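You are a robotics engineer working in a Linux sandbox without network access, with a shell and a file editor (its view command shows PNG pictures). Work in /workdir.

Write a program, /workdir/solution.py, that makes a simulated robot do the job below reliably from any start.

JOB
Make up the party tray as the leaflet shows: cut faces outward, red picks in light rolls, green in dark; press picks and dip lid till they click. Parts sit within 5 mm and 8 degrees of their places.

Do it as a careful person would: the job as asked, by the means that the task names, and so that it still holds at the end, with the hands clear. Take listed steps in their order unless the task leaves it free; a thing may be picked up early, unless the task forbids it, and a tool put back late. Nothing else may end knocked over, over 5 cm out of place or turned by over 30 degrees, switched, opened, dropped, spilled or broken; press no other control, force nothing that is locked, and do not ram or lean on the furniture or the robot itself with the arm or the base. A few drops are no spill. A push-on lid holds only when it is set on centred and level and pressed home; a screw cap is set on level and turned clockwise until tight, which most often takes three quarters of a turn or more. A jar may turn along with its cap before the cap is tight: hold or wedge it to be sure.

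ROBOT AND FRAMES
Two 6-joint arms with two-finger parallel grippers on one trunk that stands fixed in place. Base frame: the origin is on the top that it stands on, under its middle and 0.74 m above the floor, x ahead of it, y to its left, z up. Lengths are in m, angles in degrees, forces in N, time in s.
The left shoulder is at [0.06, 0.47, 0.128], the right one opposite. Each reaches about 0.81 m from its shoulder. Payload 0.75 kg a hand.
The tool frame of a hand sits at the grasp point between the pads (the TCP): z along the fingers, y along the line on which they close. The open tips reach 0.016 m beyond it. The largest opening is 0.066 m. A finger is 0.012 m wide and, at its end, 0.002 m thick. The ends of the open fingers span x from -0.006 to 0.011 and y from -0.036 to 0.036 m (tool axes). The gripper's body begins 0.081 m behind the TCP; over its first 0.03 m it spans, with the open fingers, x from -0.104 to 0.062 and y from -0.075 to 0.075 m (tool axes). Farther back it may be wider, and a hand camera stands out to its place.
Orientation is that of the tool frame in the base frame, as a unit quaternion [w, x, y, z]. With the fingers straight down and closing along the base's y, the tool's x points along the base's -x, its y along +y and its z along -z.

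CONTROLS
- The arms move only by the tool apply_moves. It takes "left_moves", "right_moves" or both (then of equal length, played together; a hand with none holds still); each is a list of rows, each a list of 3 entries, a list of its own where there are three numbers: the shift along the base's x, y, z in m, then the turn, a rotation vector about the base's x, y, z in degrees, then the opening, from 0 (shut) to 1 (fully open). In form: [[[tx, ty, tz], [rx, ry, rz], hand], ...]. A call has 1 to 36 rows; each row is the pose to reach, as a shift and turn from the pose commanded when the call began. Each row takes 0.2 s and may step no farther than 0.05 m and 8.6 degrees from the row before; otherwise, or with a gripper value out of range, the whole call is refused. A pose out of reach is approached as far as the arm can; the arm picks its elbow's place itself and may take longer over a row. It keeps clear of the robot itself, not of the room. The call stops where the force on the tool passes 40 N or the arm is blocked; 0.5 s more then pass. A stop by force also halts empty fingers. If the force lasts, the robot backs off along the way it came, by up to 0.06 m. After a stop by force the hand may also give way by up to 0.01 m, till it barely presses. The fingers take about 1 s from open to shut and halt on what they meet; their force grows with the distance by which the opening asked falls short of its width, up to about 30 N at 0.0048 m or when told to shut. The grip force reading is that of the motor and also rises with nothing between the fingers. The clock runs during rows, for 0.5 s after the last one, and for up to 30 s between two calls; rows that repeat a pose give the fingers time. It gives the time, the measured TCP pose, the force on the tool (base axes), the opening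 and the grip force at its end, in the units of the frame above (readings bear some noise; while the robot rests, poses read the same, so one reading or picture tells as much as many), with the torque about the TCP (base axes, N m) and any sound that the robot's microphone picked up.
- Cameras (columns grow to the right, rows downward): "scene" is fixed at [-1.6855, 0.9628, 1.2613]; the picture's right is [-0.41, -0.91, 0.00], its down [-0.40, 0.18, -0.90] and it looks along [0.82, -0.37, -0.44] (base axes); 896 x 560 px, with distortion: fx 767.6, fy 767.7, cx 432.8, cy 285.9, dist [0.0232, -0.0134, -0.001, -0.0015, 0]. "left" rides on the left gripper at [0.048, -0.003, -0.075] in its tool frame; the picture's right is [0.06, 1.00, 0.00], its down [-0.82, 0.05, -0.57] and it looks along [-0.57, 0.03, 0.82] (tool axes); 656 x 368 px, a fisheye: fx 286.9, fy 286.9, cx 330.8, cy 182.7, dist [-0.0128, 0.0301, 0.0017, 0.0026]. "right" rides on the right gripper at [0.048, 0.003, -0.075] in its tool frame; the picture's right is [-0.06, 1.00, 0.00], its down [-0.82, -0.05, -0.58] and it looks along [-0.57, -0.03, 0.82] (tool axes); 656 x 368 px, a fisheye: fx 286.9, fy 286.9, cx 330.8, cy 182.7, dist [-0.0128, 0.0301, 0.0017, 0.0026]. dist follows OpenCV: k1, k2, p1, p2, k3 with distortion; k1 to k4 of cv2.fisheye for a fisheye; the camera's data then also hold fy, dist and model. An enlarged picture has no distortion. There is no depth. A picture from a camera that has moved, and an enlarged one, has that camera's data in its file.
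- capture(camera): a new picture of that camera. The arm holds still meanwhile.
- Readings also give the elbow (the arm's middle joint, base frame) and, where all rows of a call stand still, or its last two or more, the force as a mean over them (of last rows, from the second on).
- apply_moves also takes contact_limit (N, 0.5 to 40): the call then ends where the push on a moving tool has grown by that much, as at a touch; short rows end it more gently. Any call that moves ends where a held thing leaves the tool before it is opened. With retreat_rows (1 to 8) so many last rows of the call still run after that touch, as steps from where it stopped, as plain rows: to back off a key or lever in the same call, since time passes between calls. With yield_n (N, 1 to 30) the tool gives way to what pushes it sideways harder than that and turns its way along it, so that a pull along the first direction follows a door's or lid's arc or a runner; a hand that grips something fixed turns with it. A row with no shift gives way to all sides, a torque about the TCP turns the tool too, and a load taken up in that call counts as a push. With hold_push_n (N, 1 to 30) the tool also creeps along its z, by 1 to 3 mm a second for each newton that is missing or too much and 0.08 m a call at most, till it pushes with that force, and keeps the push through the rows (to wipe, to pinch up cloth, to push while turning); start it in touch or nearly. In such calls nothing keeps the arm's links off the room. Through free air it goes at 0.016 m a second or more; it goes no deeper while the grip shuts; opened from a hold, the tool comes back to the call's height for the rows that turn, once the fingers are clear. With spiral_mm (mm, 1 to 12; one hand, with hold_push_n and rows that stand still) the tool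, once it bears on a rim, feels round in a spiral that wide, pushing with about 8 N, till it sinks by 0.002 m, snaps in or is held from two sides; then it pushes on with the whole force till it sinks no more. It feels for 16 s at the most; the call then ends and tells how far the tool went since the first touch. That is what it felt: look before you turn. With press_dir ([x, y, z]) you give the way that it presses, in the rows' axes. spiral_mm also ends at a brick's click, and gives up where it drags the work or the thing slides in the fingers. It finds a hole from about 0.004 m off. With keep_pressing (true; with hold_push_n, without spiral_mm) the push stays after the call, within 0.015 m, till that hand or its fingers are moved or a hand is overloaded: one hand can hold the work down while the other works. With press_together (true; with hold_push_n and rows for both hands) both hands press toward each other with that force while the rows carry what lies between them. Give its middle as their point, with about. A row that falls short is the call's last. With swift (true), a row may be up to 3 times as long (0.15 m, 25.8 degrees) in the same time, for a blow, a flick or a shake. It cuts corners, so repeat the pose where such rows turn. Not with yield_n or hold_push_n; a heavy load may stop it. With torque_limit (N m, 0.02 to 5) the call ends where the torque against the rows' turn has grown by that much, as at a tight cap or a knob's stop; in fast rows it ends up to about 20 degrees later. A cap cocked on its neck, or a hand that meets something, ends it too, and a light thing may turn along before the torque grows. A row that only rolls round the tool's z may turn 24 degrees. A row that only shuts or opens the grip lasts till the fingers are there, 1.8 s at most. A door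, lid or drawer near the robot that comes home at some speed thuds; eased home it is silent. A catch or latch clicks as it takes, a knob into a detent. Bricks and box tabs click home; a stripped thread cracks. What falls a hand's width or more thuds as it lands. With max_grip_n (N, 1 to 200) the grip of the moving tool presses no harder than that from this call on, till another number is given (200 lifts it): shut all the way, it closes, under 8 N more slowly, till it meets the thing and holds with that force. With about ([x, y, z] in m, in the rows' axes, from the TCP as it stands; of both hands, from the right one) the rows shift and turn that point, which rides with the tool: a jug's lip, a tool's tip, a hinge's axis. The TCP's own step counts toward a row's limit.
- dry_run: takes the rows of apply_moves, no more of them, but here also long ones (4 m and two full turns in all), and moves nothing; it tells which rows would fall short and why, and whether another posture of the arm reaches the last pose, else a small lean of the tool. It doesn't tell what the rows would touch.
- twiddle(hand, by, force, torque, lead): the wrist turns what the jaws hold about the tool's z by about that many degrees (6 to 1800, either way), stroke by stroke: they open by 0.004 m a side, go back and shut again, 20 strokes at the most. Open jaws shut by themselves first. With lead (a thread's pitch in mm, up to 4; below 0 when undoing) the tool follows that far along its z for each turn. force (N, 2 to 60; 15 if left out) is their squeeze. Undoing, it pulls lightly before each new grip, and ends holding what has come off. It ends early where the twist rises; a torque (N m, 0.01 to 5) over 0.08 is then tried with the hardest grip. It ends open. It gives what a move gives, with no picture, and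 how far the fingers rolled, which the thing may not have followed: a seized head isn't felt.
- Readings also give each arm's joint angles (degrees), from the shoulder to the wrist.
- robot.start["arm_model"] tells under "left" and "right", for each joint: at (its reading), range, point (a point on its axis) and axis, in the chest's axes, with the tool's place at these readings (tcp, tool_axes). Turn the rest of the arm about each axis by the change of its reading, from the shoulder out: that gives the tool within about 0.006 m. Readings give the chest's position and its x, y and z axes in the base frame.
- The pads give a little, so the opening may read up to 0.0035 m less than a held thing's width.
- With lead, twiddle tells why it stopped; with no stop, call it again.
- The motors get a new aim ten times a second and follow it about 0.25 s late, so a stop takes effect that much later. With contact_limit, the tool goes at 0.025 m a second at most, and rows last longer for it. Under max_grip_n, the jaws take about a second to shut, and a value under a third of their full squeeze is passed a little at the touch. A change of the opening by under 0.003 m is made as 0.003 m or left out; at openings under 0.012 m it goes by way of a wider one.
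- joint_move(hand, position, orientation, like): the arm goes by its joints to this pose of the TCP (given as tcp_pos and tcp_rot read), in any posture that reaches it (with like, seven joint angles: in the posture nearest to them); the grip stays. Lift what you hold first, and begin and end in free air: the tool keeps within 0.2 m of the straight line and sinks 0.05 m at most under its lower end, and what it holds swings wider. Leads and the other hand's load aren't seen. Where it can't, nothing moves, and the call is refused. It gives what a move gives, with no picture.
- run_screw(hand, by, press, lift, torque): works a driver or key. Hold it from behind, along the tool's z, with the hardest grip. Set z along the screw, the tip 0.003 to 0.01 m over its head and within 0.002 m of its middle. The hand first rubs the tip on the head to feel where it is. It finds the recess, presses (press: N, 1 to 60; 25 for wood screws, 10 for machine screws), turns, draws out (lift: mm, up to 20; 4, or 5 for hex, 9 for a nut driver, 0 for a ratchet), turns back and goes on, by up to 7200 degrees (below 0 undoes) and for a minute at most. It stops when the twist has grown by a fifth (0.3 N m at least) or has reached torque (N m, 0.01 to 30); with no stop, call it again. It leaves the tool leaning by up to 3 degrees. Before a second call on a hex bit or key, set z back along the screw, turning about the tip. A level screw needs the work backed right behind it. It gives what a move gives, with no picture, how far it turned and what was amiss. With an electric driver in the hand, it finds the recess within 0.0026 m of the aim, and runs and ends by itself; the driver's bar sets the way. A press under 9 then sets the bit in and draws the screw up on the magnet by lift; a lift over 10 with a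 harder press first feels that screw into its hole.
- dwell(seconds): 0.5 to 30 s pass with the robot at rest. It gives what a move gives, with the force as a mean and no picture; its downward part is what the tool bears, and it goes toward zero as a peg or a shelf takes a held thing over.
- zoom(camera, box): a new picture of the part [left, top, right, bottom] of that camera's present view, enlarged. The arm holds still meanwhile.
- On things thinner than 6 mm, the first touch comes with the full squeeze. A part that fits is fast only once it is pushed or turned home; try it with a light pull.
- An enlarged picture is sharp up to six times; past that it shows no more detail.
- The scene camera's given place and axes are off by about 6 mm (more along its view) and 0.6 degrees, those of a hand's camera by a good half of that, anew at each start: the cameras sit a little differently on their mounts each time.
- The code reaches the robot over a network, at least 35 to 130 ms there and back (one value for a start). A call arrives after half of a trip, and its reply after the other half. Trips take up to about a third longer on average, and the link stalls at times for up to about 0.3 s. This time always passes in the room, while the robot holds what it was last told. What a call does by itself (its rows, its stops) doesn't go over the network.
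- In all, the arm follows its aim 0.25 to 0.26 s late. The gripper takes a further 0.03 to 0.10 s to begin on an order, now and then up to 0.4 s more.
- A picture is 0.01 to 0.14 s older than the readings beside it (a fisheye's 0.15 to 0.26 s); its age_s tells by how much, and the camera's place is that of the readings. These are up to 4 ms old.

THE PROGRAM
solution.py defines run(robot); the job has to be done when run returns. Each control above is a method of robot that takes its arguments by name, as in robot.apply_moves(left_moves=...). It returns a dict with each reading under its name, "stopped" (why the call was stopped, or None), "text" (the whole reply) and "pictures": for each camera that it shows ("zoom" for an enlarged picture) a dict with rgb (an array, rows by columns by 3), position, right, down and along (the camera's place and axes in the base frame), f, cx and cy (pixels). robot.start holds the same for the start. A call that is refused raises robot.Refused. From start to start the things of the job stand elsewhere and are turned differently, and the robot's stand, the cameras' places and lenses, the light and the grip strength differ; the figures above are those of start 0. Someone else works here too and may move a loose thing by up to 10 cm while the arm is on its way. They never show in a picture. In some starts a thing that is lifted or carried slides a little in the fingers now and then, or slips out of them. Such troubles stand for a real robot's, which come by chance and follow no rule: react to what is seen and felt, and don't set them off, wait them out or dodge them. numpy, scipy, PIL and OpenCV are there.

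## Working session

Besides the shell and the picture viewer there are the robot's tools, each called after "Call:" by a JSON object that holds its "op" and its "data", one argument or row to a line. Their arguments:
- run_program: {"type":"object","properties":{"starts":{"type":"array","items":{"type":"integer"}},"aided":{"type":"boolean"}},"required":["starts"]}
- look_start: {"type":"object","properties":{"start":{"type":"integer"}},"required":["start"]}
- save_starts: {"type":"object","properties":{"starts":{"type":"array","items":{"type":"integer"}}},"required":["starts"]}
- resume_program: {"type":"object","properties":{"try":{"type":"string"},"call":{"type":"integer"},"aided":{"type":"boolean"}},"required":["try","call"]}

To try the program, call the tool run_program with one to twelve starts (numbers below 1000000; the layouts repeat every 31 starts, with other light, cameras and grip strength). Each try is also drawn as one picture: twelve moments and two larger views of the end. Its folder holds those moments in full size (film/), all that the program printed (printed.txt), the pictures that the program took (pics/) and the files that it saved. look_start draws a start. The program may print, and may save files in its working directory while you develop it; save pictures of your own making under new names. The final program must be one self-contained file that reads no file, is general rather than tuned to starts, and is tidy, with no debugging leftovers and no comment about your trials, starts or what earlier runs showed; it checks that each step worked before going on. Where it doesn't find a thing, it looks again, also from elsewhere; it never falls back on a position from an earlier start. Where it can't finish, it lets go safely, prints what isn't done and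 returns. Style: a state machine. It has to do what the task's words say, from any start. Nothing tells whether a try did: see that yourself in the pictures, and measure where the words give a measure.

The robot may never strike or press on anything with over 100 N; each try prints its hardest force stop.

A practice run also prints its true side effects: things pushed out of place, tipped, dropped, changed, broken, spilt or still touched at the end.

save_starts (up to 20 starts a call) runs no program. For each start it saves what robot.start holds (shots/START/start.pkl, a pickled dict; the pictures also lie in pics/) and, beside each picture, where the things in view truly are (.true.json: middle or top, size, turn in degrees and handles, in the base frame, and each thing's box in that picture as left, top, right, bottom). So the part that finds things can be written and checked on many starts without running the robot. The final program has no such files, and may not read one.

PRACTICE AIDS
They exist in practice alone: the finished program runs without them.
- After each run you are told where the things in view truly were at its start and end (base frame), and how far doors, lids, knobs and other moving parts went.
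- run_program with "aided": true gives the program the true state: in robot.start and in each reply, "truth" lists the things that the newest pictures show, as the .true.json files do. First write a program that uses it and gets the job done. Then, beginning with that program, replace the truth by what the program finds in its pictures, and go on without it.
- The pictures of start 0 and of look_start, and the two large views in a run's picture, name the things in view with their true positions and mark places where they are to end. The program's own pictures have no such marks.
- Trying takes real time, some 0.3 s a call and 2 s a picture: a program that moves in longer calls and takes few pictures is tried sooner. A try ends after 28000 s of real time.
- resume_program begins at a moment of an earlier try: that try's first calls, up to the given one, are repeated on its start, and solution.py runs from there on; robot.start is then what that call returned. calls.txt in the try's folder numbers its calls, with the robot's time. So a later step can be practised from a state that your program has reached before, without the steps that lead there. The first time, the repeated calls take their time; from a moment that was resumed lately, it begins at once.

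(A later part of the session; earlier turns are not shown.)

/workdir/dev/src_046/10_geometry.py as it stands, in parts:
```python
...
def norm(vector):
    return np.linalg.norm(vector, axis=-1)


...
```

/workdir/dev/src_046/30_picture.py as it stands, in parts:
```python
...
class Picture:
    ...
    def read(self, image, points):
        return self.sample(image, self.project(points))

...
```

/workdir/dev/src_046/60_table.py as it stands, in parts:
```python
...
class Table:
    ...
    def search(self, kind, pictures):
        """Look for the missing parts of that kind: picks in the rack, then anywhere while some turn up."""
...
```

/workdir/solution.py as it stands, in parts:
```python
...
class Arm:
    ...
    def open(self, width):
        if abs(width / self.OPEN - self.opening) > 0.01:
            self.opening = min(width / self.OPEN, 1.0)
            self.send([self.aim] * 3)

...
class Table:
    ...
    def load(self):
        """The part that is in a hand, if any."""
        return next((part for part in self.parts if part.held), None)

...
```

Call:
{"op": "run_program", "data": {
  "starts": [100,101,102,103,4321]
}}

```text
start 100: the program ran to its end; ended at 943 s after 474 calls; force stops 0; side effects: none; picture: runs/048_start100/film.png
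truly, at the start (base frame, m): party platter middle [0.378, -0.006, 0.008], turned -87.0 degrees; ham hoagie portion middle [0.335, 0.368, 0.038], turned 80.0 degrees; turkey hoagie portion middle [0.256, 0.463, 0.035], turned 44.0 degrees; ham hoagie portion middle [0.569, 0.353, 0.028], turned 72.0 degrees; turkey hoagie portion middle [0.541, 0.261, 0.036], turned -61.0 degrees; ham hoagie portion middle [0.168, 0.352, 0.028], turned -139.0 degrees; turkey hoagie portion middle [0.499, 0.469, 0.034], turned -52.0 degrees; honey mustard dip middle [0.312, -0.221, 0.03], turned 178.0 degrees; bead pick middle [0.485, -0.221, 0.046], turned -90.0 degrees; bead pick middle [0.485, -0.263, 0.046], turned -90.0 degrees; bead pick middle [0.485, -0.347, 0.046], turned -90.0 degrees; bead pick middle [0.485, -0.305, 0.046], turned -90.0 degrees; bead pick middle [0.485, -0.389, 0.046], turned -90.0 degrees; bead pick middle [0.485, -0.431, 0.046], turned -90.0 degrees; dip lid middle [0.631, -0.333, 0.005], turned -95.0 degrees; cutting board middle [0.37, 0.305, 0.005], turned -90.0 degrees
truly, at the end (base frame, m): party platter middle [0.378, -0.006, 0.008], turned -87.0 degrees; ham hoagie portion middle [0.419, 0.073, 0.032], turned -27.0 degrees; turkey hoagie portion middle [0.339, -0.086, 0.032], turned -27.0 degrees; ham hoagie portion middle [0.291, -0.014, 0.032], turned -87.0 degrees; turkey hoagie portion middle [0.467, -0.002, 0.032], turned -86.0 degrees; ham hoagie portion middle [0.426, -0.079, 0.032], turned -147.0 degrees; turkey hoagie portion middle [0.331, 0.066, 0.032], turned -147.0 degrees; honey mustard dip middle [0.377, -0.005, 0.024], turned 0.0 degrees; bead pick middle [0.291, -0.014, 0.066], turned -81.0 degrees; bead pick middle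 [0.467, -0.002, 0.066], turned -37.0 degrees; bead pick middle [0.419, 0.073, 0.066], turned -98.0 degrees; bead pick middle [0.331, 0.066, 0.066], turned -74.0 degrees; bead pick middle [0.426, -0.079, 0.066], turned -37.0 degrees; bead pick middle [0.339, -0.086, 0.066], turned -17.0 degrees; dip lid middle [0.377, -0.005, 0.042], turned -91.0 degrees; cutting board middle [0.37, -0.325, 0.016], turned -90.0 degrees

start 101: the program ran to its end; ended at 961 s after 476 calls; force stops 0; side effects: none; picture: runs/048_start101/film.png
truly, at the start (base frame, m): party platter middle [0.382, 0.003, 0.008], turned -94.0 degrees; ham hoagie portion middle [0.264, 0.287, 0.038], turned -101.0 degrees; turkey hoagie portion middle [0.494, 0.489, 0.033], turned 96.0 degrees; ham hoagie portion middle [0.396, 0.418, 0.038], turned 22.0 degrees; turkey hoagie portion middle [0.579, 0.269, 0.028], turned 148.0 degrees; ham hoagie portion middle [0.161, 0.306, 0.034], turned 20.0 degrees; turkey hoagie portion middle [0.366, 0.209, 0.038], turned 105.0 degrees; honey mustard dip middle [0.311, -0.497, 0.023], turned 14.0 degrees; bead pick middle [0.471, -0.208, 0.046], turned -90.0 degrees; bead pick middle [0.471, -0.25, 0.046], turned -90.0 degrees; bead pick middle [0.472, -0.334, 0.046], turned -90.0 degrees; bead pick middle [0.472, -0.292, 0.046], turned -90.0 degrees; bead pick middle [0.472, -0.376, 0.046], turned -90.0 degrees; bead pick middle [0.472, -0.418, 0.046], turned -90.0 degrees; dip lid middle [0.403, -0.527, 0.005], turned -166.0 degrees; cutting board middle [0.341, 0.329, 0.005], turned -90.0 degrees
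truly, at the end (base frame, m): party platter middle [0.382, 0.003, 0.008], turned -94.0 degrees; ham hoagie portion middle [0.434, 0.075, 0.032], turned 146.0 degrees; turkey hoagie portion middle [0.333, -0.07, 0.032], turned -34.0 degrees; ham hoagie portion middle [0.293, 0.006, 0.032], turned -93.0 degrees; turkey hoagie portion middle [0.469, -0.004, 0.032], turned 86.0 degrees; ham hoagie portion middle [0.423, -0.076, 0.032], turned 26.0 degrees; turkey hoagie portion middle [0.346, 0.082, 0.032], turned 26.0 degrees; honey mustard dip middle [0.383, 0.003, 0.024], turned -95.0 degrees; bead pick middle [0.293, 0.006, 0.066], turned 158.0 degrees; bead pick middle [0.469, -0.004, 0.066], turned -44.0 degrees; bead pick middle [0.434, 0.075, 0.066], turned -75.0 degrees; bead pick middle [0.333, -0.07, 0.066], turned 116.0 degrees; bead pick middle [0.423, -0.076, 0.066], turned -34.0 degrees; bead pick middle [0.346, 0.082, 0.066], turned -24.0 degrees; dip lid middle [0.383, 0.003, 0.042], turned 139.0 degrees; cutting board middle [0.341, 0.329, 0.005], turned -90.0 degrees

start 102: the program ran to its end; ended at 913 s after 440 calls; force stops 0; side effects: none; picture: runs/048_start102/film.png
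truly, at the start (base frame, m): party platter middle [0.38, -0.035, 0.008], turned -93.0 degrees; ham hoagie portion middle [0.448, 0.235, 0.038], turned -160.0 degrees; turkey hoagie portion middle [0.247, 0.23, 0.038], turned 111.0 degrees; ham hoagie portion middle [0.45, 0.339, 0.038], turned 157.0 degrees; turkey hoagie portion middle [0.472, 0.466, 0.034], turned 130.0 degrees; ham hoagie portion middle [0.238, 0.437, 0.038], turned -115.0 degrees; turkey hoagie portion middle [0.544, 0.359, 0.035], turned -99.0 degrees; honey mustard dip middle [0.519, -0.461, 0.02], turned 97.0 degrees; bead pick middle [0.452, -0.256, 0.046], turned -90.0 degrees; bead pick middle [0.452, -0.298, 0.046], turned -90.0 degrees; bead pick middle [0.452, -0.382, 0.046], turned -90.0 degrees; bead pick middle [0.452, -0.34, 0.046], turned -90.0 degrees; bead pick middle [0.453, -0.424, 0.046], turned -90.0 degrees; bead pick middle [0.453, -0.466, 0.046], turned -90.0 degrees; dip lid middle [0.274, -0.476, 0.015], turned 79.0 degrees; cutting board middle [0.37, 0.305, 0.005], turned -90.0 degrees
truly, at the end (base frame, m): party platter middle [0.381, -0.035, 0.008], turned -93.0 degrees; ham hoagie portion middle [0.42, -0.115, 0.032], turned 27.0 degrees; turkey hoagie portion middle [0.34, 0.041, 0.032], turned 28.0 degrees; ham hoagie portion middle [0.293, -0.03, 0.032], turned 87.0 degrees; turkey hoagie portion middle [0.334, -0.111, 0.032], turned -33.0 degrees; ham hoagie portion middle [0.426, 0.04, 0.032], turned 147.0 degrees; turkey hoagie portion middle [0.468, -0.04, 0.032], turned -93.0 degrees; honey mustard dip middle [0.382, -0.034, 0.024], turned -65.0 degrees; bead pick middle [0.426, 0.04, 0.066], turned -112.0 degrees; bead pick middle [0.34, 0.041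, 0.066], turned -72.0 degrees; bead pick middle [0.42, -0.115, 0.066], turned 159.0 degrees; bead pick middle [0.468, -0.04, 0.066], turned -93.0 degrees; bead pick middle [0.293, -0.03, 0.066], turned -157.0 degrees; bead pick middle [0.334, -0.111, 0.066], turned 9.0 degrees; dip lid middle [0.382, -0.034, 0.042], turned -93.0 degrees; cutting board middle [0.337, -0.36, 0.016], turned -90.0 degrees

start 103: the program ran to its end; ended at 883 s after 444 calls; force stops 0; side effects: none; picture: runs/048_start103/film.png
truly, at the start (base frame, m): party platter middle [0.364, -0.007, 0.008], turned -89.0 degrees; ham hoagie portion middle [0.221, 0.413, 0.038], turned 145.0 degrees; turkey hoagie portion middle [0.37, 0.466, 0.038], turned -134.0 degrees; ham hoagie portion middle [0.539, 0.346, 0.035], turned -135.0 degrees; turkey hoagie portion middle [0.289, 0.226, 0.038], turned -168.0 degrees; ham hoagie portion middle [0.417, 0.304, 0.038], turned 158.0 degrees; turkey hoagie portion middle [0.177, 0.277, 0.034], turned -129.0 degrees; honey mustard dip middle [0.252, -0.204, 0.03], turned -31.0 degrees; bead pick middle [0.485, -0.221, 0.046], turned -90.0 degrees; bead pick middle [0.485, -0.263, 0.046], turned -90.0 degrees; bead pick middle [0.485, -0.347, 0.046], turned -90.0 degrees; bead pick middle [0.485, -0.305, 0.046], turned -90.0 degrees; bead pick middle [0.485, -0.389, 0.046], turned -90.0 degrees; bead pick middle [0.485, -0.431, 0.046], turned -90.0 degrees; dip lid middle [0.627, -0.386, 0.005], turned 18.0 degrees; cutting board middle [0.366, 0.343, 0.005], turned -92.0 degrees
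truly, at the end (base frame, m): party platter middle [0.364, -0.007, 0.008], turned -89.0 degrees; ham hoagie portion middle [0.409, 0.07, 0.032], turned 151.0 degrees; turkey hoagie portion middle [0.319, 0.066, 0.032], turned -148.0 degrees; ham hoagie portion middle [0.409, -0.082, 0.032], turned -149.0 degrees; turkey hoagie portion middle [0.452, -0.005, 0.032], turned -89.0 degrees; ham hoagie portion middle [0.276, -0.011, 0.032], turned 91.0 degrees; turkey hoagie portion middle [0.321, -0.082, 0.032], turned -29.0 degrees; honey mustard dip middle [0.364, -0.007, 0.024], turned 11.0 degrees; bead pick middle [0.409, -0.082, 0.066], turned 172.0 degrees; bead pick middle [0.319, 0.066, 0.066], turned -18.0 degrees; bead pick middle [0.276, -0.011, 0.066], turned 41.0 degrees; bead pick middle [0.321, -0.082, 0.066], turned -179.0 degrees; bead pick middle [0.409, 0.07, 0.066], turned -99.0 degrees; bead pick middle [0.452, -0.005, 0.066], turned -19.0 degrees; dip lid middle [0.364, -0.007, 0.042], turned -162.0 degrees; cutting board middle [0.366, 0.343, 0.005], turned -92.0 degrees

start 4321: the program ran to its end; ended at 851 s after 428 calls; force stops 0; side effects: none; picture: runs/048_start4321/film.png
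truly, at the start (base frame, m): party platter middle [0.39, -0.01, 0.008], turned -90.0 degrees; ham hoagie portion middle [0.255, 0.418, 0.038], turned -151.0 degrees; turkey hoagie portion middle [0.521, 0.397, 0.035], turned 38.0 degrees; ham hoagie portion middle [0.34, 0.466, 0.035], turned -17.0 degrees; turkey hoagie portion middle [0.21, 0.322, 0.038], turned -154.0 degrees; ham hoagie portion middle [0.427, 0.356, 0.038], turned -149.0 degrees; turkey hoagie portion middle [0.391, 0.253, 0.038], turned -79.0 degrees; honey mustard dip middle [0.37, -0.271, 0.03], turned 139.0 degrees; bead pick middle [0.435, -0.219, 0.046], turned -85.0 degrees; bead pick middle [0.439, -0.261, 0.046], turned -85.0 degrees; bead pick middle [0.447, -0.345, 0.046], turned -85.0 degrees; bead pick middle [0.443, -0.303, 0.046], turned -85.0 degrees; bead pick middle [0.451, -0.387, 0.046], turned -85.0 degrees; bead pick middle [0.455, -0.428, 0.046], turned -85.0 degrees; dip lid middle [0.516, -0.381, 0.011], turned -48.0 degrees; cutting board middle [0.353, 0.312, 0.005], turned -84.0 degrees
truly, at the end (base frame, m): party platter middle [0.39, -0.01, 0.008], turned -90.0 degrees; ham hoagie portion middle [0.302, -0.013, 0.032], turned 90.0 degrees; turkey hoagie portion middle [0.348, -0.086, 0.032], turned -30.0 degrees; ham hoagie portion middle [0.436, -0.087, 0.032], turned -150.0 degrees; turkey hoagie portion middle [0.348, 0.066, 0.032], turned 29.0 degrees; ham hoagie portion middle [0.436, 0.064, 0.032], turned 150.0 degrees; turkey hoagie portion middle [0.477, -0.009, 0.032], turned 90.0 degrees; honey mustard dip middle [0.391, -0.01, 0.024], turned 8.0 degrees; bead pick middle [0.436, -0.087, 0.066], turned 115.0 degrees; bead pick middle [0.348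, -0.086, 0.066], turned 116.0 degrees; bead pick middle [0.302, -0.013, 0.066], turned -32.0 degrees; bead pick middle [0.348, 0.066, 0.066], turned -16.0 degrees; bead pick middle [0.436, 0.064, 0.066], turned -115.0 degrees; bead pick middle [0.477, -0.009, 0.066], turned -24.0 degrees; dip lid middle [0.391, -0.01, 0.042], turned 102.0 degrees; cutting board middle [0.33, -0.334, 0.016], turned -85.0 degrees
```

```bash
cd /workdir; wc -c runs/048_*/printed.txt
```

```text
0 runs/048_start100/printed.txt
0 runs/048_start101/printed.txt
0 runs/048_start102/printed.txt
0 runs/048_start103/printed.txt
0 runs/048_start4321/printed.txt
0 total
```

Call:
{"op": "run_program", "data": {
  "starts": [777,12345,54321,200003,987654]
}}

```text
start 777: the program ran to its end; ended at 974 s after 469 calls; force stops 0; side effects: none; picture: runs/049_start777/film.png
truly, at the start (base frame, m): party platter middle [0.39, -0.06, 0.008], turned -90.0 degrees; ham hoagie portion middle [0.216, 0.297, 0.038], turned -119.0 degrees; turkey hoagie portion middle [0.244, 0.424, 0.033], turned 113.0 degrees; ham hoagie portion middle [0.475, 0.427, 0.036], turned 141.0 degrees; turkey hoagie portion middle [0.217, 0.156, 0.038], turned -147.0 degrees; ham hoagie portion middle [0.391, 0.14, 0.038], turned -81.0 degrees; turkey hoagie portion middle [0.542, 0.334, 0.033], turned -9.0 degrees; honey mustard dip middle [0.407, -0.506, 0.03], turned -128.0 degrees; bead pick middle [0.455, -0.292, 0.046], turned -85.0 degrees; bead pick middle [0.459, -0.334, 0.046], turned -85.0 degrees; bead pick middle [0.466, -0.417, 0.046], turned -85.0 degrees; bead pick middle [0.462, -0.375, 0.046], turned -85.0 degrees; bead pick middle [0.47, -0.459, 0.046], turned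 -85.0 degrees; bead pick middle [0.473, -0.501, 0.046], turned -85.0 degrees; dip lid middle [0.632, -0.516, 0.005], turned 84.0 degrees; cutting board middle [0.358, 0.265, 0.005], turned -86.0 degrees
truly, at the end (base frame, m): party platter middle [0.39, -0.06, 0.008], turned -90.0 degrees; ham hoagie portion middle [0.436, 0.017, 0.032], turned 150.0 degrees; turkey hoagie portion middle [0.347, -0.137, 0.032], turned -30.0 degrees; ham hoagie portion middle [0.435, -0.134, 0.032], turned -150.0 degrees; turkey hoagie portion middle [0.348, 0.016, 0.032], turned -150.0 degrees; ham hoagie portion middle [0.302, -0.061, 0.032], turned 91.0 degrees; turkey hoagie portion middle [0.479, -0.06, 0.032], turned -90.0 degrees; honey mustard dip middle [0.391, -0.06, 0.024], turned 28.0 degrees; bead pick middle [0.436, 0.017, 0.066], turned -115.0 degrees; bead pick middle [0.348, 0.016, 0.066], turned 74.0 degrees; bead pick middle [0.302, -0.061, 0.066], turned 127.0 degrees; bead pick middle [0.479, -0.06, 0.066], turned -4.0 degrees; bead pick middle [0.435, -0.134, 0.066], turned 90.0 degrees; bead pick middle [0.347, -0.137, 0.066], turned -114.0 degrees; dip lid middle [0.391, -0.06, 0.042], turned -96.0 degrees; cutting board middle [0.35, -0.406, 0.016], turned -85.0 degrees

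start 12345: the program ran to its end; ended at 1081 s after 510 calls; force stops 0; side effects: none; picture: runs/049_start12345/film.png
truly, at the start (base frame, m): party platter middle [0.378, -0.006, 0.008], turned -87.0 degrees; ham hoagie portion middle [0.335, 0.368, 0.038], turned 80.0 degrees; turkey hoagie portion middle [0.256, 0.463, 0.035], turned 44.0 degrees; ham hoagie portion middle [0.569, 0.353, 0.028], turned 72.0 degrees; turkey hoagie portion middle [0.541, 0.261, 0.036], turned -61.0 degrees; ham hoagie portion middle [0.168, 0.352, 0.028], turned -139.0 degrees; turkey hoagie portion middle [0.499, 0.469, 0.034], turned -52.0 degrees; honey mustard dip middle [0.312, -0.221, 0.03], turned 178.0 degrees; bead pick middle [0.485, -0.221, 0.046], turned -90.0 degrees; bead pick middle [0.485, -0.263, 0.046], turned -90.0 degrees; bead pick middle [0.485, -0.347, 0.046], turned -90.0 degrees; bead pick middle [0.485, -0.305, 0.046], turned -90.0 degrees; bead pick middle [0.485, -0.389, 0.046], turned -90.0 degrees; bead pick middle [0.485, -0.431, 0.046], turned -90.0 degrees; dip lid middle [0.631, -0.333, 0.005], turned -95.0 degrees; cutting board middle [0.37, 0.305, 0.005], turned -90.0 degrees
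truly, at the end (base frame, m): party platter middle [0.378, -0.006, 0.008], turned -86.0 degrees; ham hoagie portion middle [0.418, 0.071, 0.032], turned -27.0 degrees; turkey hoagie portion middle [0.339, -0.085, 0.032], turned -27.0 degrees; ham hoagie portion middle [0.292, -0.014, 0.032], turned -86.0 degrees; turkey hoagie portion middle [0.465, -0.002, 0.032], turned -87.0 degrees; ham hoagie portion middle [0.427, -0.078, 0.032], turned -148.0 degrees; turkey hoagie portion middle [0.332, 0.067, 0.032], turned -147.0 degrees; honey mustard dip middle [0.378, -0.006, 0.024], turned 31.0 degrees; bead pick middle [0.418, 0.071, 0.066], turned -137.0 degrees; bead pick middle [0.465, -0.002, 0.066], turned -57.0 degrees; bead pick middle [0.292, -0.014, 0.066], turned -2.0 degrees; bead pick middle [0.339, -0.085, 0.066], turned -30.0 degrees; bead pick middle [0.427, -0.078, 0.066], turned 112.0 degrees; bead pick middle [0.332, 0.067, 0.066], turned -46.0 degrees; dip lid middle [0.378, -0.006, 0.042], turned 98.0 degrees; cutting board middle [0.37, -0.325, 0.016], turned -90.0 degrees

start 54321: the program ran to its end; ended at 911 s after 464 calls; force stops 0; side effects: none; picture: runs/049_start54321/film.png
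truly, at the start (base frame, m): party platter middle [0.38, -0.035, 0.008], turned -93.0 degrees; ham hoagie portion middle [0.448, 0.235, 0.038], turned -160.0 degrees; turkey hoagie portion middle [0.247, 0.23, 0.038], turned 111.0 degrees; ham hoagie portion middle [0.45, 0.339, 0.038], turned 157.0 degrees; turkey hoagie portion middle [0.472, 0.466, 0.034], turned 130.0 degrees; ham hoagie portion middle [0.238, 0.437, 0.038], turned -115.0 degrees; turkey hoagie portion middle [0.544, 0.359, 0.035], turned -99.0 degrees; honey mustard dip middle [0.519, -0.461, 0.02], turned 97.0 degrees; bead pick middle [0.452, -0.256, 0.046], turned -90.0 degrees; bead pick middle [0.452, -0.298, 0.046], turned -90.0 degrees; bead pick middle [0.452, -0.382, 0.046], turned -90.0 degrees; bead pick middle [0.452, -0.34, 0.046], turned -90.0 degrees; bead pick middle [0.453, -0.424, 0.046], turned -90.0 degrees; bead pick middle [0.453, -0.466, 0.046], turned -90.0 degrees; dip lid middle [0.274, -0.476, 0.015], turned 79.0 degrees; cutting board middle [0.37, 0.305, 0.005], turned -90.0 degrees
truly, at the end (base frame, m): party platter middle [0.38, -0.035, 0.008], turned -93.0 degrees; ham hoagie portion middle [0.292, -0.031, 0.032], turned 87.0 degrees; turkey hoagie portion middle [0.341, 0.043, 0.032], turned 27.0 degrees; ham hoagie portion middle [0.428, 0.037, 0.032], turned 147.0 degrees; turkey hoagie portion middle [0.333, -0.108, 0.032], turned -33.0 degrees; ham hoagie portion middle [0.419, -0.114, 0.032], turned -151.0 degrees; turkey hoagie portion middle [0.468, -0.04, 0.032], turned -93.0 degrees; honey mustard dip middle [0.381, -0.034, 0.024], turned -105.0 degrees; bead pick middle [0.419, -0.114, 0.066], turned -41.0 degrees; bead pick middle [0.468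, -0.04, 0.066], turned -104.0 degrees; bead pick middle [0.428, 0.037, 0.066], turned -93.0 degrees; bead pick middle [0.341, 0.043, 0.066], turned 12.0 degrees; bead pick middle [0.292, -0.031, 0.066], turned 117.0 degrees; bead pick middle [0.333, -0.108, 0.066], turned -52.0 degrees; dip lid middle [0.381, -0.034, 0.042], turned 165.0 degrees; cutting board middle [0.337, -0.36, 0.016], turned -90.0 degrees

start 200003: the program ran to its end; ended at 880 s after 426 calls; force stops 0; side effects: none; picture: runs/049_start200003/film.png
truly, at the start (base frame, m): party platter middle [0.39, -0.01, 0.008], turned -90.0 degrees; ham hoagie portion middle [0.237, 0.405, 0.038], turned 2.0 degrees; turkey hoagie portion middle [0.432, 0.477, 0.034], turned 47.0 degrees; ham hoagie portion middle [0.557, 0.384, 0.033], turned 71.0 degrees; turkey hoagie portion middle [0.396, 0.248, 0.038], turned -62.0 degrees; ham hoagie portion middle [0.194, 0.06, 0.028], turned -89.0 degrees; turkey hoagie portion middle [0.483, 0.22, 0.038], turned -16.0 degrees; honey mustard dip middle [0.507, -0.392, 0.026], turned -89.0 degrees; bead pick middle [0.456, -0.24, 0.046], turned -93.0 degrees; bead pick middle [0.453, -0.282, 0.046], turned -93.0 degrees; bead pick middle [0.449, -0.366, 0.046], turned -93.0 degrees; bead pick middle [0.451, -0.324, 0.046], turned -93.0 degrees; bead pick middle [0.446, -0.408, 0.046], turned -93.0 degrees; bead pick middle [0.444, -0.45, 0.046], turned -93.0 degrees; dip lid middle [0.264, -0.441, 0.015], turned 21.0 degrees; cutting board middle [0.335, -0.338, 0.016], turned -93.0 degrees
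truly, at the end (base frame, m): party platter middle [0.39, -0.01, 0.008], turned -90.0 degrees; ham hoagie portion middle [0.303, -0.01, 0.032], turned -90.0 degrees; turkey hoagie portion middle [0.347, -0.088, 0.032], turned -30.0 degrees; ham hoagie portion middle [0.437, -0.087, 0.032], turned 30.0 degrees; turkey hoagie portion middle [0.346, 0.064, 0.032], turned -150.0 degrees; ham hoagie portion middle [0.437, 0.065, 0.032], turned -30.0 degrees; turkey hoagie portion middle [0.478, -0.01, 0.032], turned -90.0 degrees; honey mustard dip middle [0.39, -0.009, 0.024], turned -108.0 degrees; bead pick middle [0.303, -0.01, 0.066], turned 60.0 degrees; bead pick middle [0.346, 0.064, 0.066], turned -103.0 degrees; bead pick middle [0.437, 0.065, 0.066], turned -94.0 degrees; bead pick middle [0.478, -0.01, 0.066], turned -88.0 degrees; bead pick middle [0.437, -0.087, 0.066], turned -33.0 degrees; bead pick middle [0.347, -0.088, 0.066], turned -153.0 degrees; dip lid middle [0.39, -0.009, 0.042], turned 42.0 degrees; cutting board middle [0.335, -0.338, 0.016], turned -93.0 degrees

start 987654: the program ran to its end; ended at 1090 s after 508 calls; force stops 0; side effects: none; picture: runs/049_start987654/film.png
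truly, at the start (base frame, m): party platter middle [0.39, -0.01, 0.008], turned -90.0 degrees; ham hoagie portion middle [0.16, 0.339, 0.035], turned -76.0 degrees; turkey hoagie portion middle [0.225, 0.471, 0.034], turned -20.0 degrees; ham hoagie portion middle [0.402, 0.49, 0.033], turned -3.0 degrees; turkey hoagie portion middle [0.359, 0.26, 0.038], turned 99.0 degrees; ham hoagie portion middle [0.194, 0.115, 0.028], turned -66.0 degrees; turkey hoagie portion middle [0.521, 0.277, 0.034], turned -141.0 degrees; honey mustard dip middle [0.347, -0.231, 0.03], turned -13.0 degrees; bead pick middle [0.483, -0.228, 0.046], turned -89.0 degrees; bead pick middle [0.483, -0.27, 0.046], turned -89.0 degrees; bead pick middle [0.484, -0.354, 0.046], turned -89.0 degrees; bead pick middle [0.484, -0.312, 0.046], turned -89.0 degrees; bead pick middle [0.485, -0.396, 0.046], turned -89.0 degrees; bead pick middle [0.485, -0.438, 0.046], turned -89.0 degrees; dip lid middle [0.419, -0.353, 0.015], turned 26.0 degrees; cutting board middle [0.338, 0.318, 0.005], turned -85.0 degrees
truly, at the end (base frame, m): party platter middle [0.39, -0.01, 0.008], turned -90.0 degrees; ham hoagie portion middle [0.437, -0.085, 0.032], turned 30.0 degrees; turkey hoagie portion middle [0.478, -0.011, 0.032], turned 90.0 degrees; ham hoagie portion middle [0.434, 0.066, 0.032], turned 150.0 degrees; turkey hoagie portion middle [0.346, 0.066, 0.032], turned -150.0 degrees; ham hoagie portion middle [0.302, -0.013, 0.032], turned -90.0 degrees; turkey hoagie portion middle [0.346, -0.088, 0.032], turned 150.0 degrees; honey mustard dip middle [0.391, -0.011, 0.024], turned 179.0 degrees; bead pick middle [0.302, -0.013, 0.066], turned -58.0 degrees; bead pick middle [0.478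, -0.011, 0.066], turned -48.0 degrees; bead pick middle [0.434, 0.066, 0.066], turned -51.0 degrees; bead pick middle [0.346, 0.066, 0.066], turned -72.0 degrees; bead pick middle [0.437, -0.085, 0.066], turned -23.0 degrees; bead pick middle [0.346, -0.088, 0.066], turned 29.0 degrees; dip lid middle [0.391, -0.011, 0.042], turned -15.0 degrees; cutting board middle [0.338, 0.318, 0.005], turned -85.0 degrees
```

```bash
cd /workdir; wc -c runs/049_*/printed.txt | tail -1; python3 - <<'E'
import numpy as np,glob,json,cv2
D={100:[(.378,-.006,-87),(.419,.073,-27),(.339,-.086,-27),(.291,-.014,-87),(.467,-.002,-86),(.426,-.079,-147),(.331,.066,-147),(.377,-.005)],
101:[(.382,.003,-94),(.434,.075,146),(.333,-.07,-34),(.293,.006,-93),(.469,-.004,86),(.423,-.076,26),(.346,.082,26),(.383,.003)],
102:[(.381,-.035,-93),(.42,-.115,27),(.34,.041,28),(.293,-.03,87),(.334,-.111,-33),(.426,.04,147),(.468,-.04,-93),(.382,-.034)],
103:[(.364,-.007,-89),(.409,.07,151),(.319,.066,-148),(.409,-.082,-149),(.452,-.005,-89),(.276,-.011,91),(.321,-.082,-29),(.364,-.007)],
4321:[(.39,-.01,-90),(.302,-.013,90),(.348,-.086,-30),(.436,-.087,-150),(.348,.066,29),(.436,.064,150),(.477,-.009,90),(.391,-.01)],
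777:[(.39,-.06,-90),(.436,.017,150),(.347,-.137,-30),(.435,-.134,-150),(.348,.016,-150),(.302,-.061,91),(.479,-.06,-90),(.391,-.06)],
12345:[(.378,-.006,-86),(.418,.071,-27),(.339,-.085,-27),(.292,-.014,-86),(.465,-.002,-87),(.427,-.078,-148),(.332,.067,-147),(.378,-.006)],
54321:[(.38,-.035,-93),(.292,-.031,87),(.341,.043,27),(.428,.037,147),(.333,-.108,-33),(.419,-.114,-151),(.468,-.04,-93),(.381,-.034)],
200003:[(.39,-.01,-90),(.303,-.01,-90),(.347,-.088,-30),(.437,-.087,30),(.346,.064,-150),(.437,.065,-30),(.478,-.01,-90),(.39,-.009)],
987654:[(.39,-.01,-90),(.437,-.085,30),(.478,-.011,90),(.434,.066,150),(.346,.066,-150),(.302,-.013,-90),(.346,-.088,150),(.391,-.011)]}
ims=[];pre=[]
for s,v in D.items():
    px,py,pa=v[0];e=[];a=[]
    for i,(x,y,t) in enumerate(v[1:7]):
        c=[(np.hypot(x-px-.088*np.cos(np.radians(g)),y-py-.088*np.sin(np.radians(g))),abs((t-g-90+90)%180-90)) for g in pa+90+np.arange(3)*120+(180 if i%2==0 else 0)]
        e.append(min(c)[0]*1e3);a.append(min(c)[1])
    d=glob.glob(f'runs/04[89]_start{s}')[0];F=sorted(glob.glob(d+'/pics/*_zoom.json'),key=lambda f:int(f.split('/')[-1].split('_')[0]))
    fs=[json.load(open(f)) for f in F];f0=fs[0]['f'];w=''.join('W' if j['f']<f0*1.12 else '.' for j in fs)
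    import re
    print(s,'roll max %.1f mm %d deg, cup %.1f mm'%(max(e),max(a),1e3*np.hypot(v[7][0]-px,v[7][1]-py)),[(m[0][0],len(m[0])) for m in re.finditer(r'W+|\.+',w)])
    for m in re.finditer(r'\.W{10,}',w): pre+=[(s,F[m.start()-1]),(s,F[m.start()])]
    P=np.stack([*np.meshgrid(np.linspace(.16,-.16,310),np.linspace(.16,-.16,310),indexing='ij'),np.zeros((310,310))],-1)+[px,py,.055]
    k=min(range(len(F)-5,len(F)),key=lambda k:np.hypot(*(np.array(fs[k]['position'][:2])-[px,py]))/fs[k]['position'][2]**2);j=fs[k]
    c=(P-j['position'])@np.array([j['right'],j['down'],j['along']]).T
    im=cv2.remap(cv2.imread(F[k][:-4]+'png'),np.float32(c[...,0]/c[...,2]*j['f']+j['cx']),np.float32(c[...,1]/c[...,2]*j['f']+j['cy']),1)
    im=np.uint8(255*(im/255)**.7);cv2.putText(im,str(s),(4,18),0,.6,(0,0,255),2);ims.append(im)
rows=[np.hstack(ims[:5]),np.hstack(ims[5:])]
x=[cv2.putText(cv2.resize(cv2.imread(f[:-4]+'png'),(310,310)),f'{s} {f.split("/")[-1][:3]}',(4,18),0,.6,(0,0,255),2) for s,f in pre]
x+=[np.zeros_like(ims[0])]*(-len(x)%5)
rows+=[np.hstack(x[i:i+5]) for i in range(0,len(x),5)]
cv2.imwrite('v/final_check.png',np.vstack(rows))
E
cmp solution.py runs/049_start777/solution.py && cmp solution.py runs/048_start100/solution.py && echo same
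```

```text
0 total
100 roll max 3.5 mm 1 deg, cup 1.4 mm [('W', 16), ('.', 48), ('W', 5), ('.', 30), ('W', 5)]
101 roll max 3.4 mm 1 deg, cup 1.0 mm [('W', 16), ('.', 47), ('W', 5), ('.', 33), ('W', 5)]
102 roll max 3.2 mm 1 deg, cup 1.4 mm [('W', 16), ('.', 44), ('W', 5), ('.', 31), ('W', 5)]
103 roll max 2.5 mm 1 deg, cup 0.0 mm [('W', 16), ('.', 44), ('W', 5), ('.', 32), ('W', 5)]
4321 roll max 3.0 mm 1 deg, cup 1.0 mm [('W', 16), ('.', 42), ('W', 5), ('.', 32), ('W', 5)]
777 roll max 2.4 mm 1 deg, cup 1.0 mm [('W', 16), ('.', 50), ('W', 5), ('.', 30), ('W', 5)]
12345 roll max 3.2 mm 2 deg, cup 0.0 mm [('W', 16), ('.', 14), ('W', 16), ('.', 32), ('W', 5), ('.', 31), ('W', 5)]
54321 roll max 1.8 mm 2 deg, cup 1.4 mm [('W', 16), ('.', 48), ('W', 5), ('.', 34), ('W', 5)]
200003 roll max 3.2 mm 0 deg, cup 1.0 mm [('W', 16), ('.', 43), ('W', 5), ('.', 32), ('W', 5)]
987654 roll max 3.2 mm 0 deg, cup 1.4 mm [('W', 16), ('.', 33), ('W', 16), ('.', 15), ('W', 5), ('.', 31), ('W', 5)]
same
```

View /workdir/v/final_check.png

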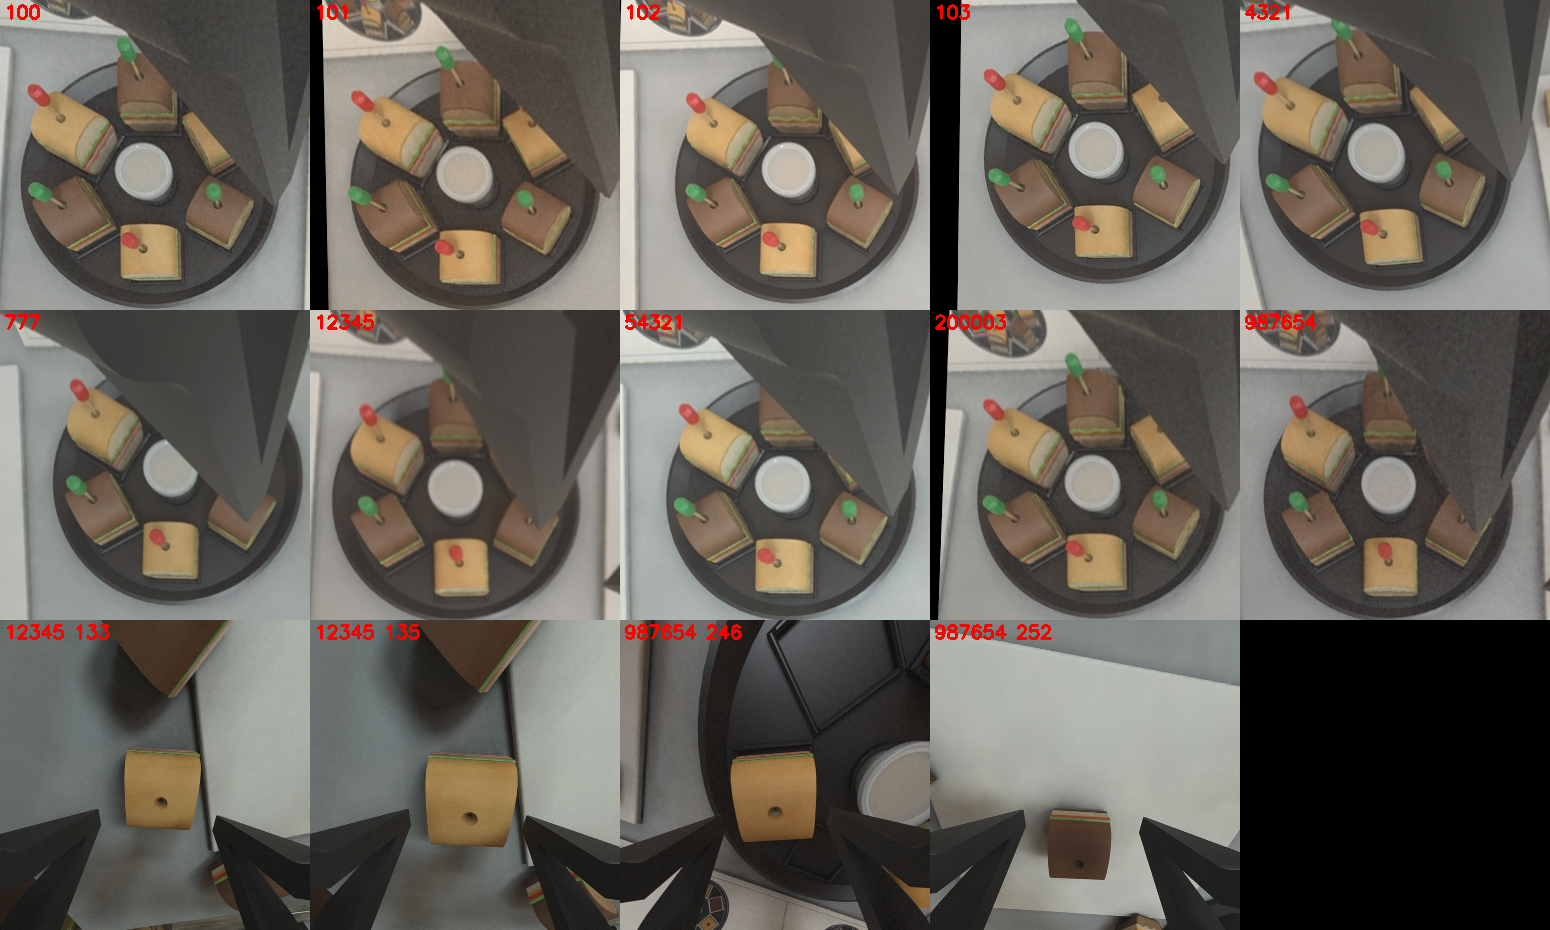

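```bash
cd /workdir && sed -n 128,146p runs/049_start12345/calls.txt; python3 - <<'E'
import numpy as np,glob,json,cv2,re
rows=[]
for s,spot in ((12345,(.18,.35)),(987654,(.359,.26))):
    d=f'runs/049_start{s}';F=sorted(glob.glob(d+'/pics/*_zoom.json'),key=lambda f:int(f.split('/')[-1].split('_')[0]))
    fs=[json.load(open(f)) for f in F];w=''.join('W' if j['f']<fs[0]['f']*1.12 else '.' for j in fs)
    P=np.stack([*np.meshgrid(np.linspace(.2,-.2,380),np.linspace(.2,-.2,380),indexing='ij'),np.zeros((380,380))],-1)+[*spot,.03]
    for m in re.finditer(r'W{16}',w):
        k=min(range(m.start(),m.end()),key=lambda k:np.linalg.norm(np.array(fs[k]['position'][:2])-([.26,.47] if s==12345 else [.43,.5])))
        j=fs[k];c=(P-j['position'])@np.array([j['right'],j['down'],j['along']]).T
        im=cv2.remap(cv2.imread(F[k][:-4]+'png'),np.float32(c[...,0]/c[...,2]*j['f']+j['cx']),np.float32(c[...,1]/c[...,2]*j['f']+j['cy']),1)
        im=np.uint8(255*(im/255)**.7);cv2.putText(im,f'{s} {F[k].split("/")[-1][:3]}',(4,18),0,.6,(0,0,255),2);rows.append(im)
cv2.imwrite('v/final_check2.png',np.hstack(rows))
E
```

```text
128 315.6 s apply_moves
129 316.0 s zoom
130 321.3 s apply_moves
131 321.7 s zoom
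132 325.0 s apply_moves
133 325.4 s zoom
134 328.9 s apply_moves
135 332.4 s apply_moves
136 332.8 s zoom
137 336.1 s apply_moves
138 336.5 s zoom
139 341.8 s apply_moves
140 342.2 s zoom
141 348.1 s apply_moves
142 348.5 s zoom
143 352.0 s apply_moves
144 352.4 s zoom
145 355.5 s apply_moves
146 355.9 s zoom
```

View /workdir/v/final_check2.png

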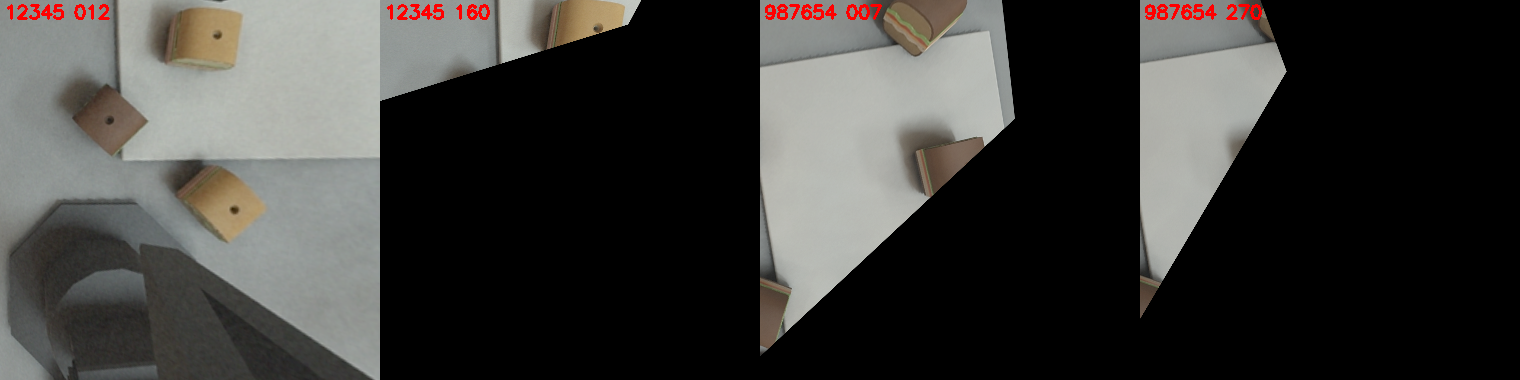

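```bash
cd /workdir && python3 - <<'E'
import numpy as np,glob,json,cv2,re
rows=[]
for s in (12345,987654):
    d=f'runs/049_start{s}';F=sorted(glob.glob(d+'/pics/*_zoom.json'),key=lambda f:int(f.split('/')[-1].split('_')[0]))
    fs=[json.load(open(f)) for f in F];w=''.join('W' if j['f']<fs[0]['f']*1.12 else '.' for j in fs)
    last=re.search(r'\.W{16}',w).start();j=fs[last];spot=np.array(j['position'])+np.array(j['along'])*.11;print(s,'camera',np.round(j['position'],3),'spot',spot.round(3))
    C=open(d+'/calls.txt').read().split('\n');z=[i for i,l in enumerate(C) if 'zoom' in l];print(' | '.join(C[z[last-1]-3:z[last+1]+1]))
    P=np.stack([*np.meshgrid(np.linspace(.16,-.16,380),np.linspace(.16,-.16,380),indexing='ij'),np.zeros((380,380))],-1)+[*spot[:2],.03]
    for m in re.finditer(r'W{16}',w):
        out=[]
        for k in range(m.start(),m.end()):
            j=fs[k];c=(P-j['position'])@np.array([j['right'],j['down'],j['along']]).T
            im=cv2.remap(cv2.imread(F[k][:-4]+'png'),np.float32(c[...,0]/c[...,2]*j['f']+j['cx']),np.float32(c[...,1]/c[...,2]*j['f']+j['cy']),1)
            cov=(im[90:290,90:290].max(2)>60).mean()-np.linalg.norm(np.array(j['position'][:2])-spot[:2])
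            im=np.uint8(255*(im/255)**.7);cv2.putText(im,f'{s} {F[k].split("/")[-1][:3]}',(4,18),0,.6,(0,0,255),2);out.append((cov,k,im))
        rows.append(max(out)[2])
cv2.imwrite('v/final_check3.png',np.hstack(rows))
E
```

```text
12345 camera [0.563 0.316 0.152] spot [0.574 0.373 0.058]
104 255.7 s dry_run | 105 260.2 s apply_moves | 106 262.1 s apply_moves | 107 262.4 s zoom | 108 264.2 s apply_moves | 109 264.6 s zoom | 110 266.8 s apply_moves | 111 269.9 s apply_moves | 112 271.3 s apply_moves | 113 273.4 s apply_moves | 114 276.0 s apply_moves | 115 280.4 s apply_moves | 116 285.6 s apply_moves | 117 287.1 s apply_moves | 118 292.6 s apply_moves | 119 293.0 s zoom
987654 camera [0.371 0.216 0.177] spot [0.354 0.278 0.088]
207 459.6 s apply_moves | 208 461.0 s apply_moves | 209 462.9 s apply_moves | 210 463.2 s zoom | 211 465.9 s apply_moves | 212 471.7 s apply_moves | 213 471.9 s dry_run | 214 477.0 s apply_moves | 215 478.5 s apply_moves | 216 478.8 s zoom | 217 485.2 s apply_moves | 218 485.6 s zoom
```

View /workdir/v/final_check3.png

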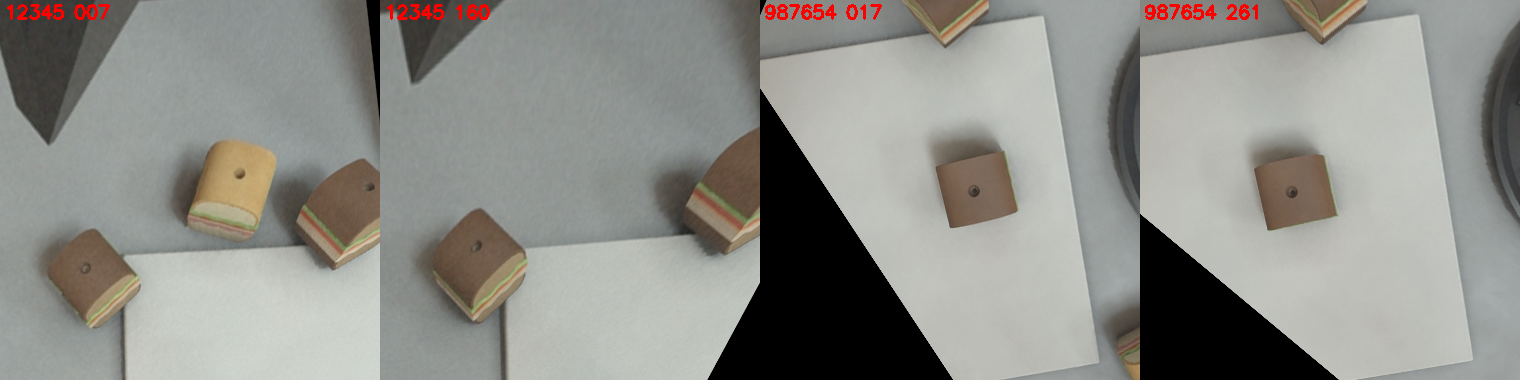

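```bash
cd /workdir && python3 - <<'E'
import numpy as np,glob,json,cv2,re
d='runs/049_start12345';F=sorted(glob.glob(d+'/pics/*_zoom.json'),key=lambda f:int(f.split('/')[-1].split('_')[0]))
fs=[json.load(open(f)) for f in F];w=''.join('W' if j['f']<fs[0]['f']*1.12 else '.' for j in fs)
a=re.search(r'\.W{16}',w).start()+1
ks=[a,a+1,a+2,a+3,a+4,a+16,a+17,a+18,a+19,a+20]
x=[cv2.putText(np.uint8(255*(cv2.resize(cv2.imread(F[k][:-4]+'png'),(310,310))/255)**.7),F[k].split("/")[-1][:3],(4,18),0,.6,(0,0,255),2) for k in ks]
cv2.imwrite('v/final_check4.png',np.vstack([np.hstack(x[:5]),np.hstack(x[5:])]))
E
```

```text
(no output)
```

View /workdir/v/final_check4.png

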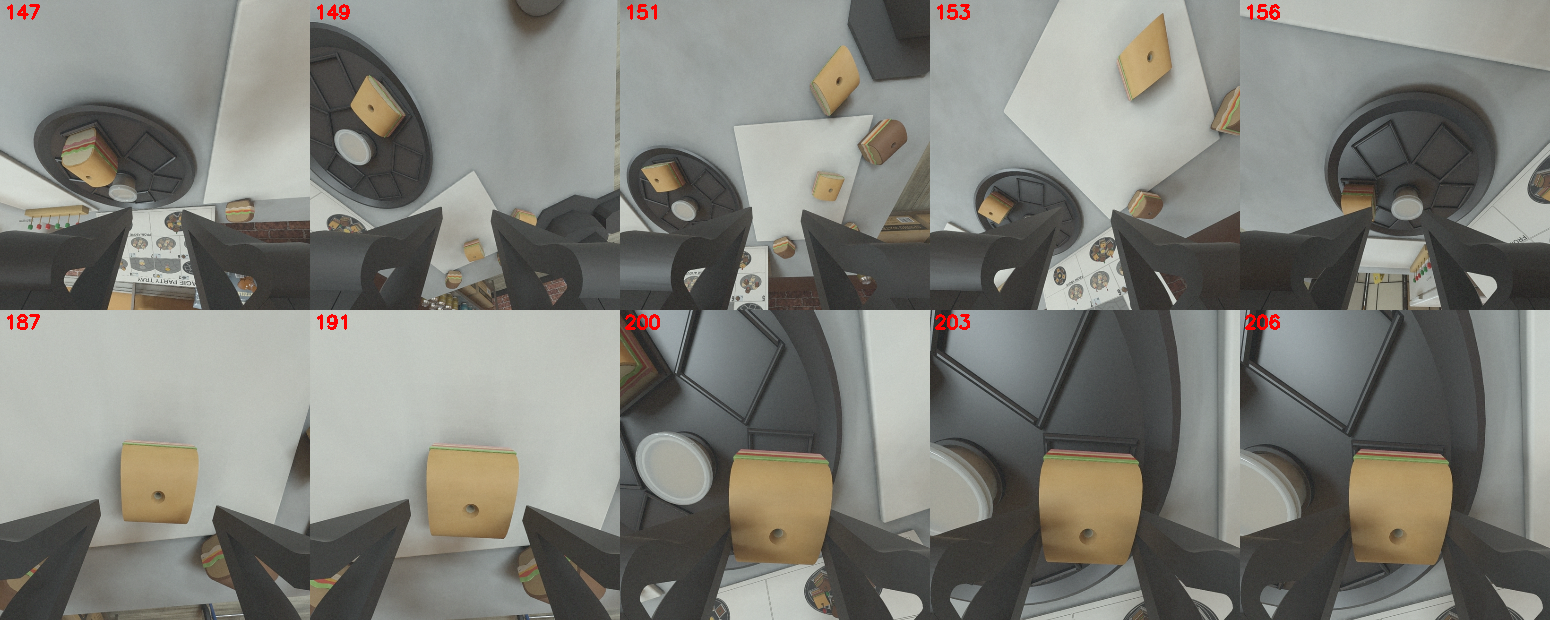

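```bash
cd /workdir && python3 - <<'E'
import numpy as np,glob,json,cv2,re
d='runs/049_start12345';F=sorted(glob.glob(d+'/pics/*_zoom.json'),key=lambda f:int(f.split('/')[-1].split('_')[0]))
fs=[json.load(open(f)) for f in F];w=''.join('W' if j['f']<fs[0]['f']*1.12 else '.' for j in fs)
a=re.search(r'\.W{16}',w).start()+1
x=[cv2.putText(np.uint8(255*(cv2.resize(cv2.imread(F[k][:-4]+'png'),(220,220))/255)**.7),F[k].split("/")[-1][:3],(4,18),0,.6,(0,0,255),2) for k in range(a+21,a+35)]
cv2.imwrite('v/final_check5.png',np.vstack([np.hstack(x[:7]),np.hstack(x[7:])]))
E
cmp solution.py runs/049_start777/solution.py && echo same
```

```text
same
```

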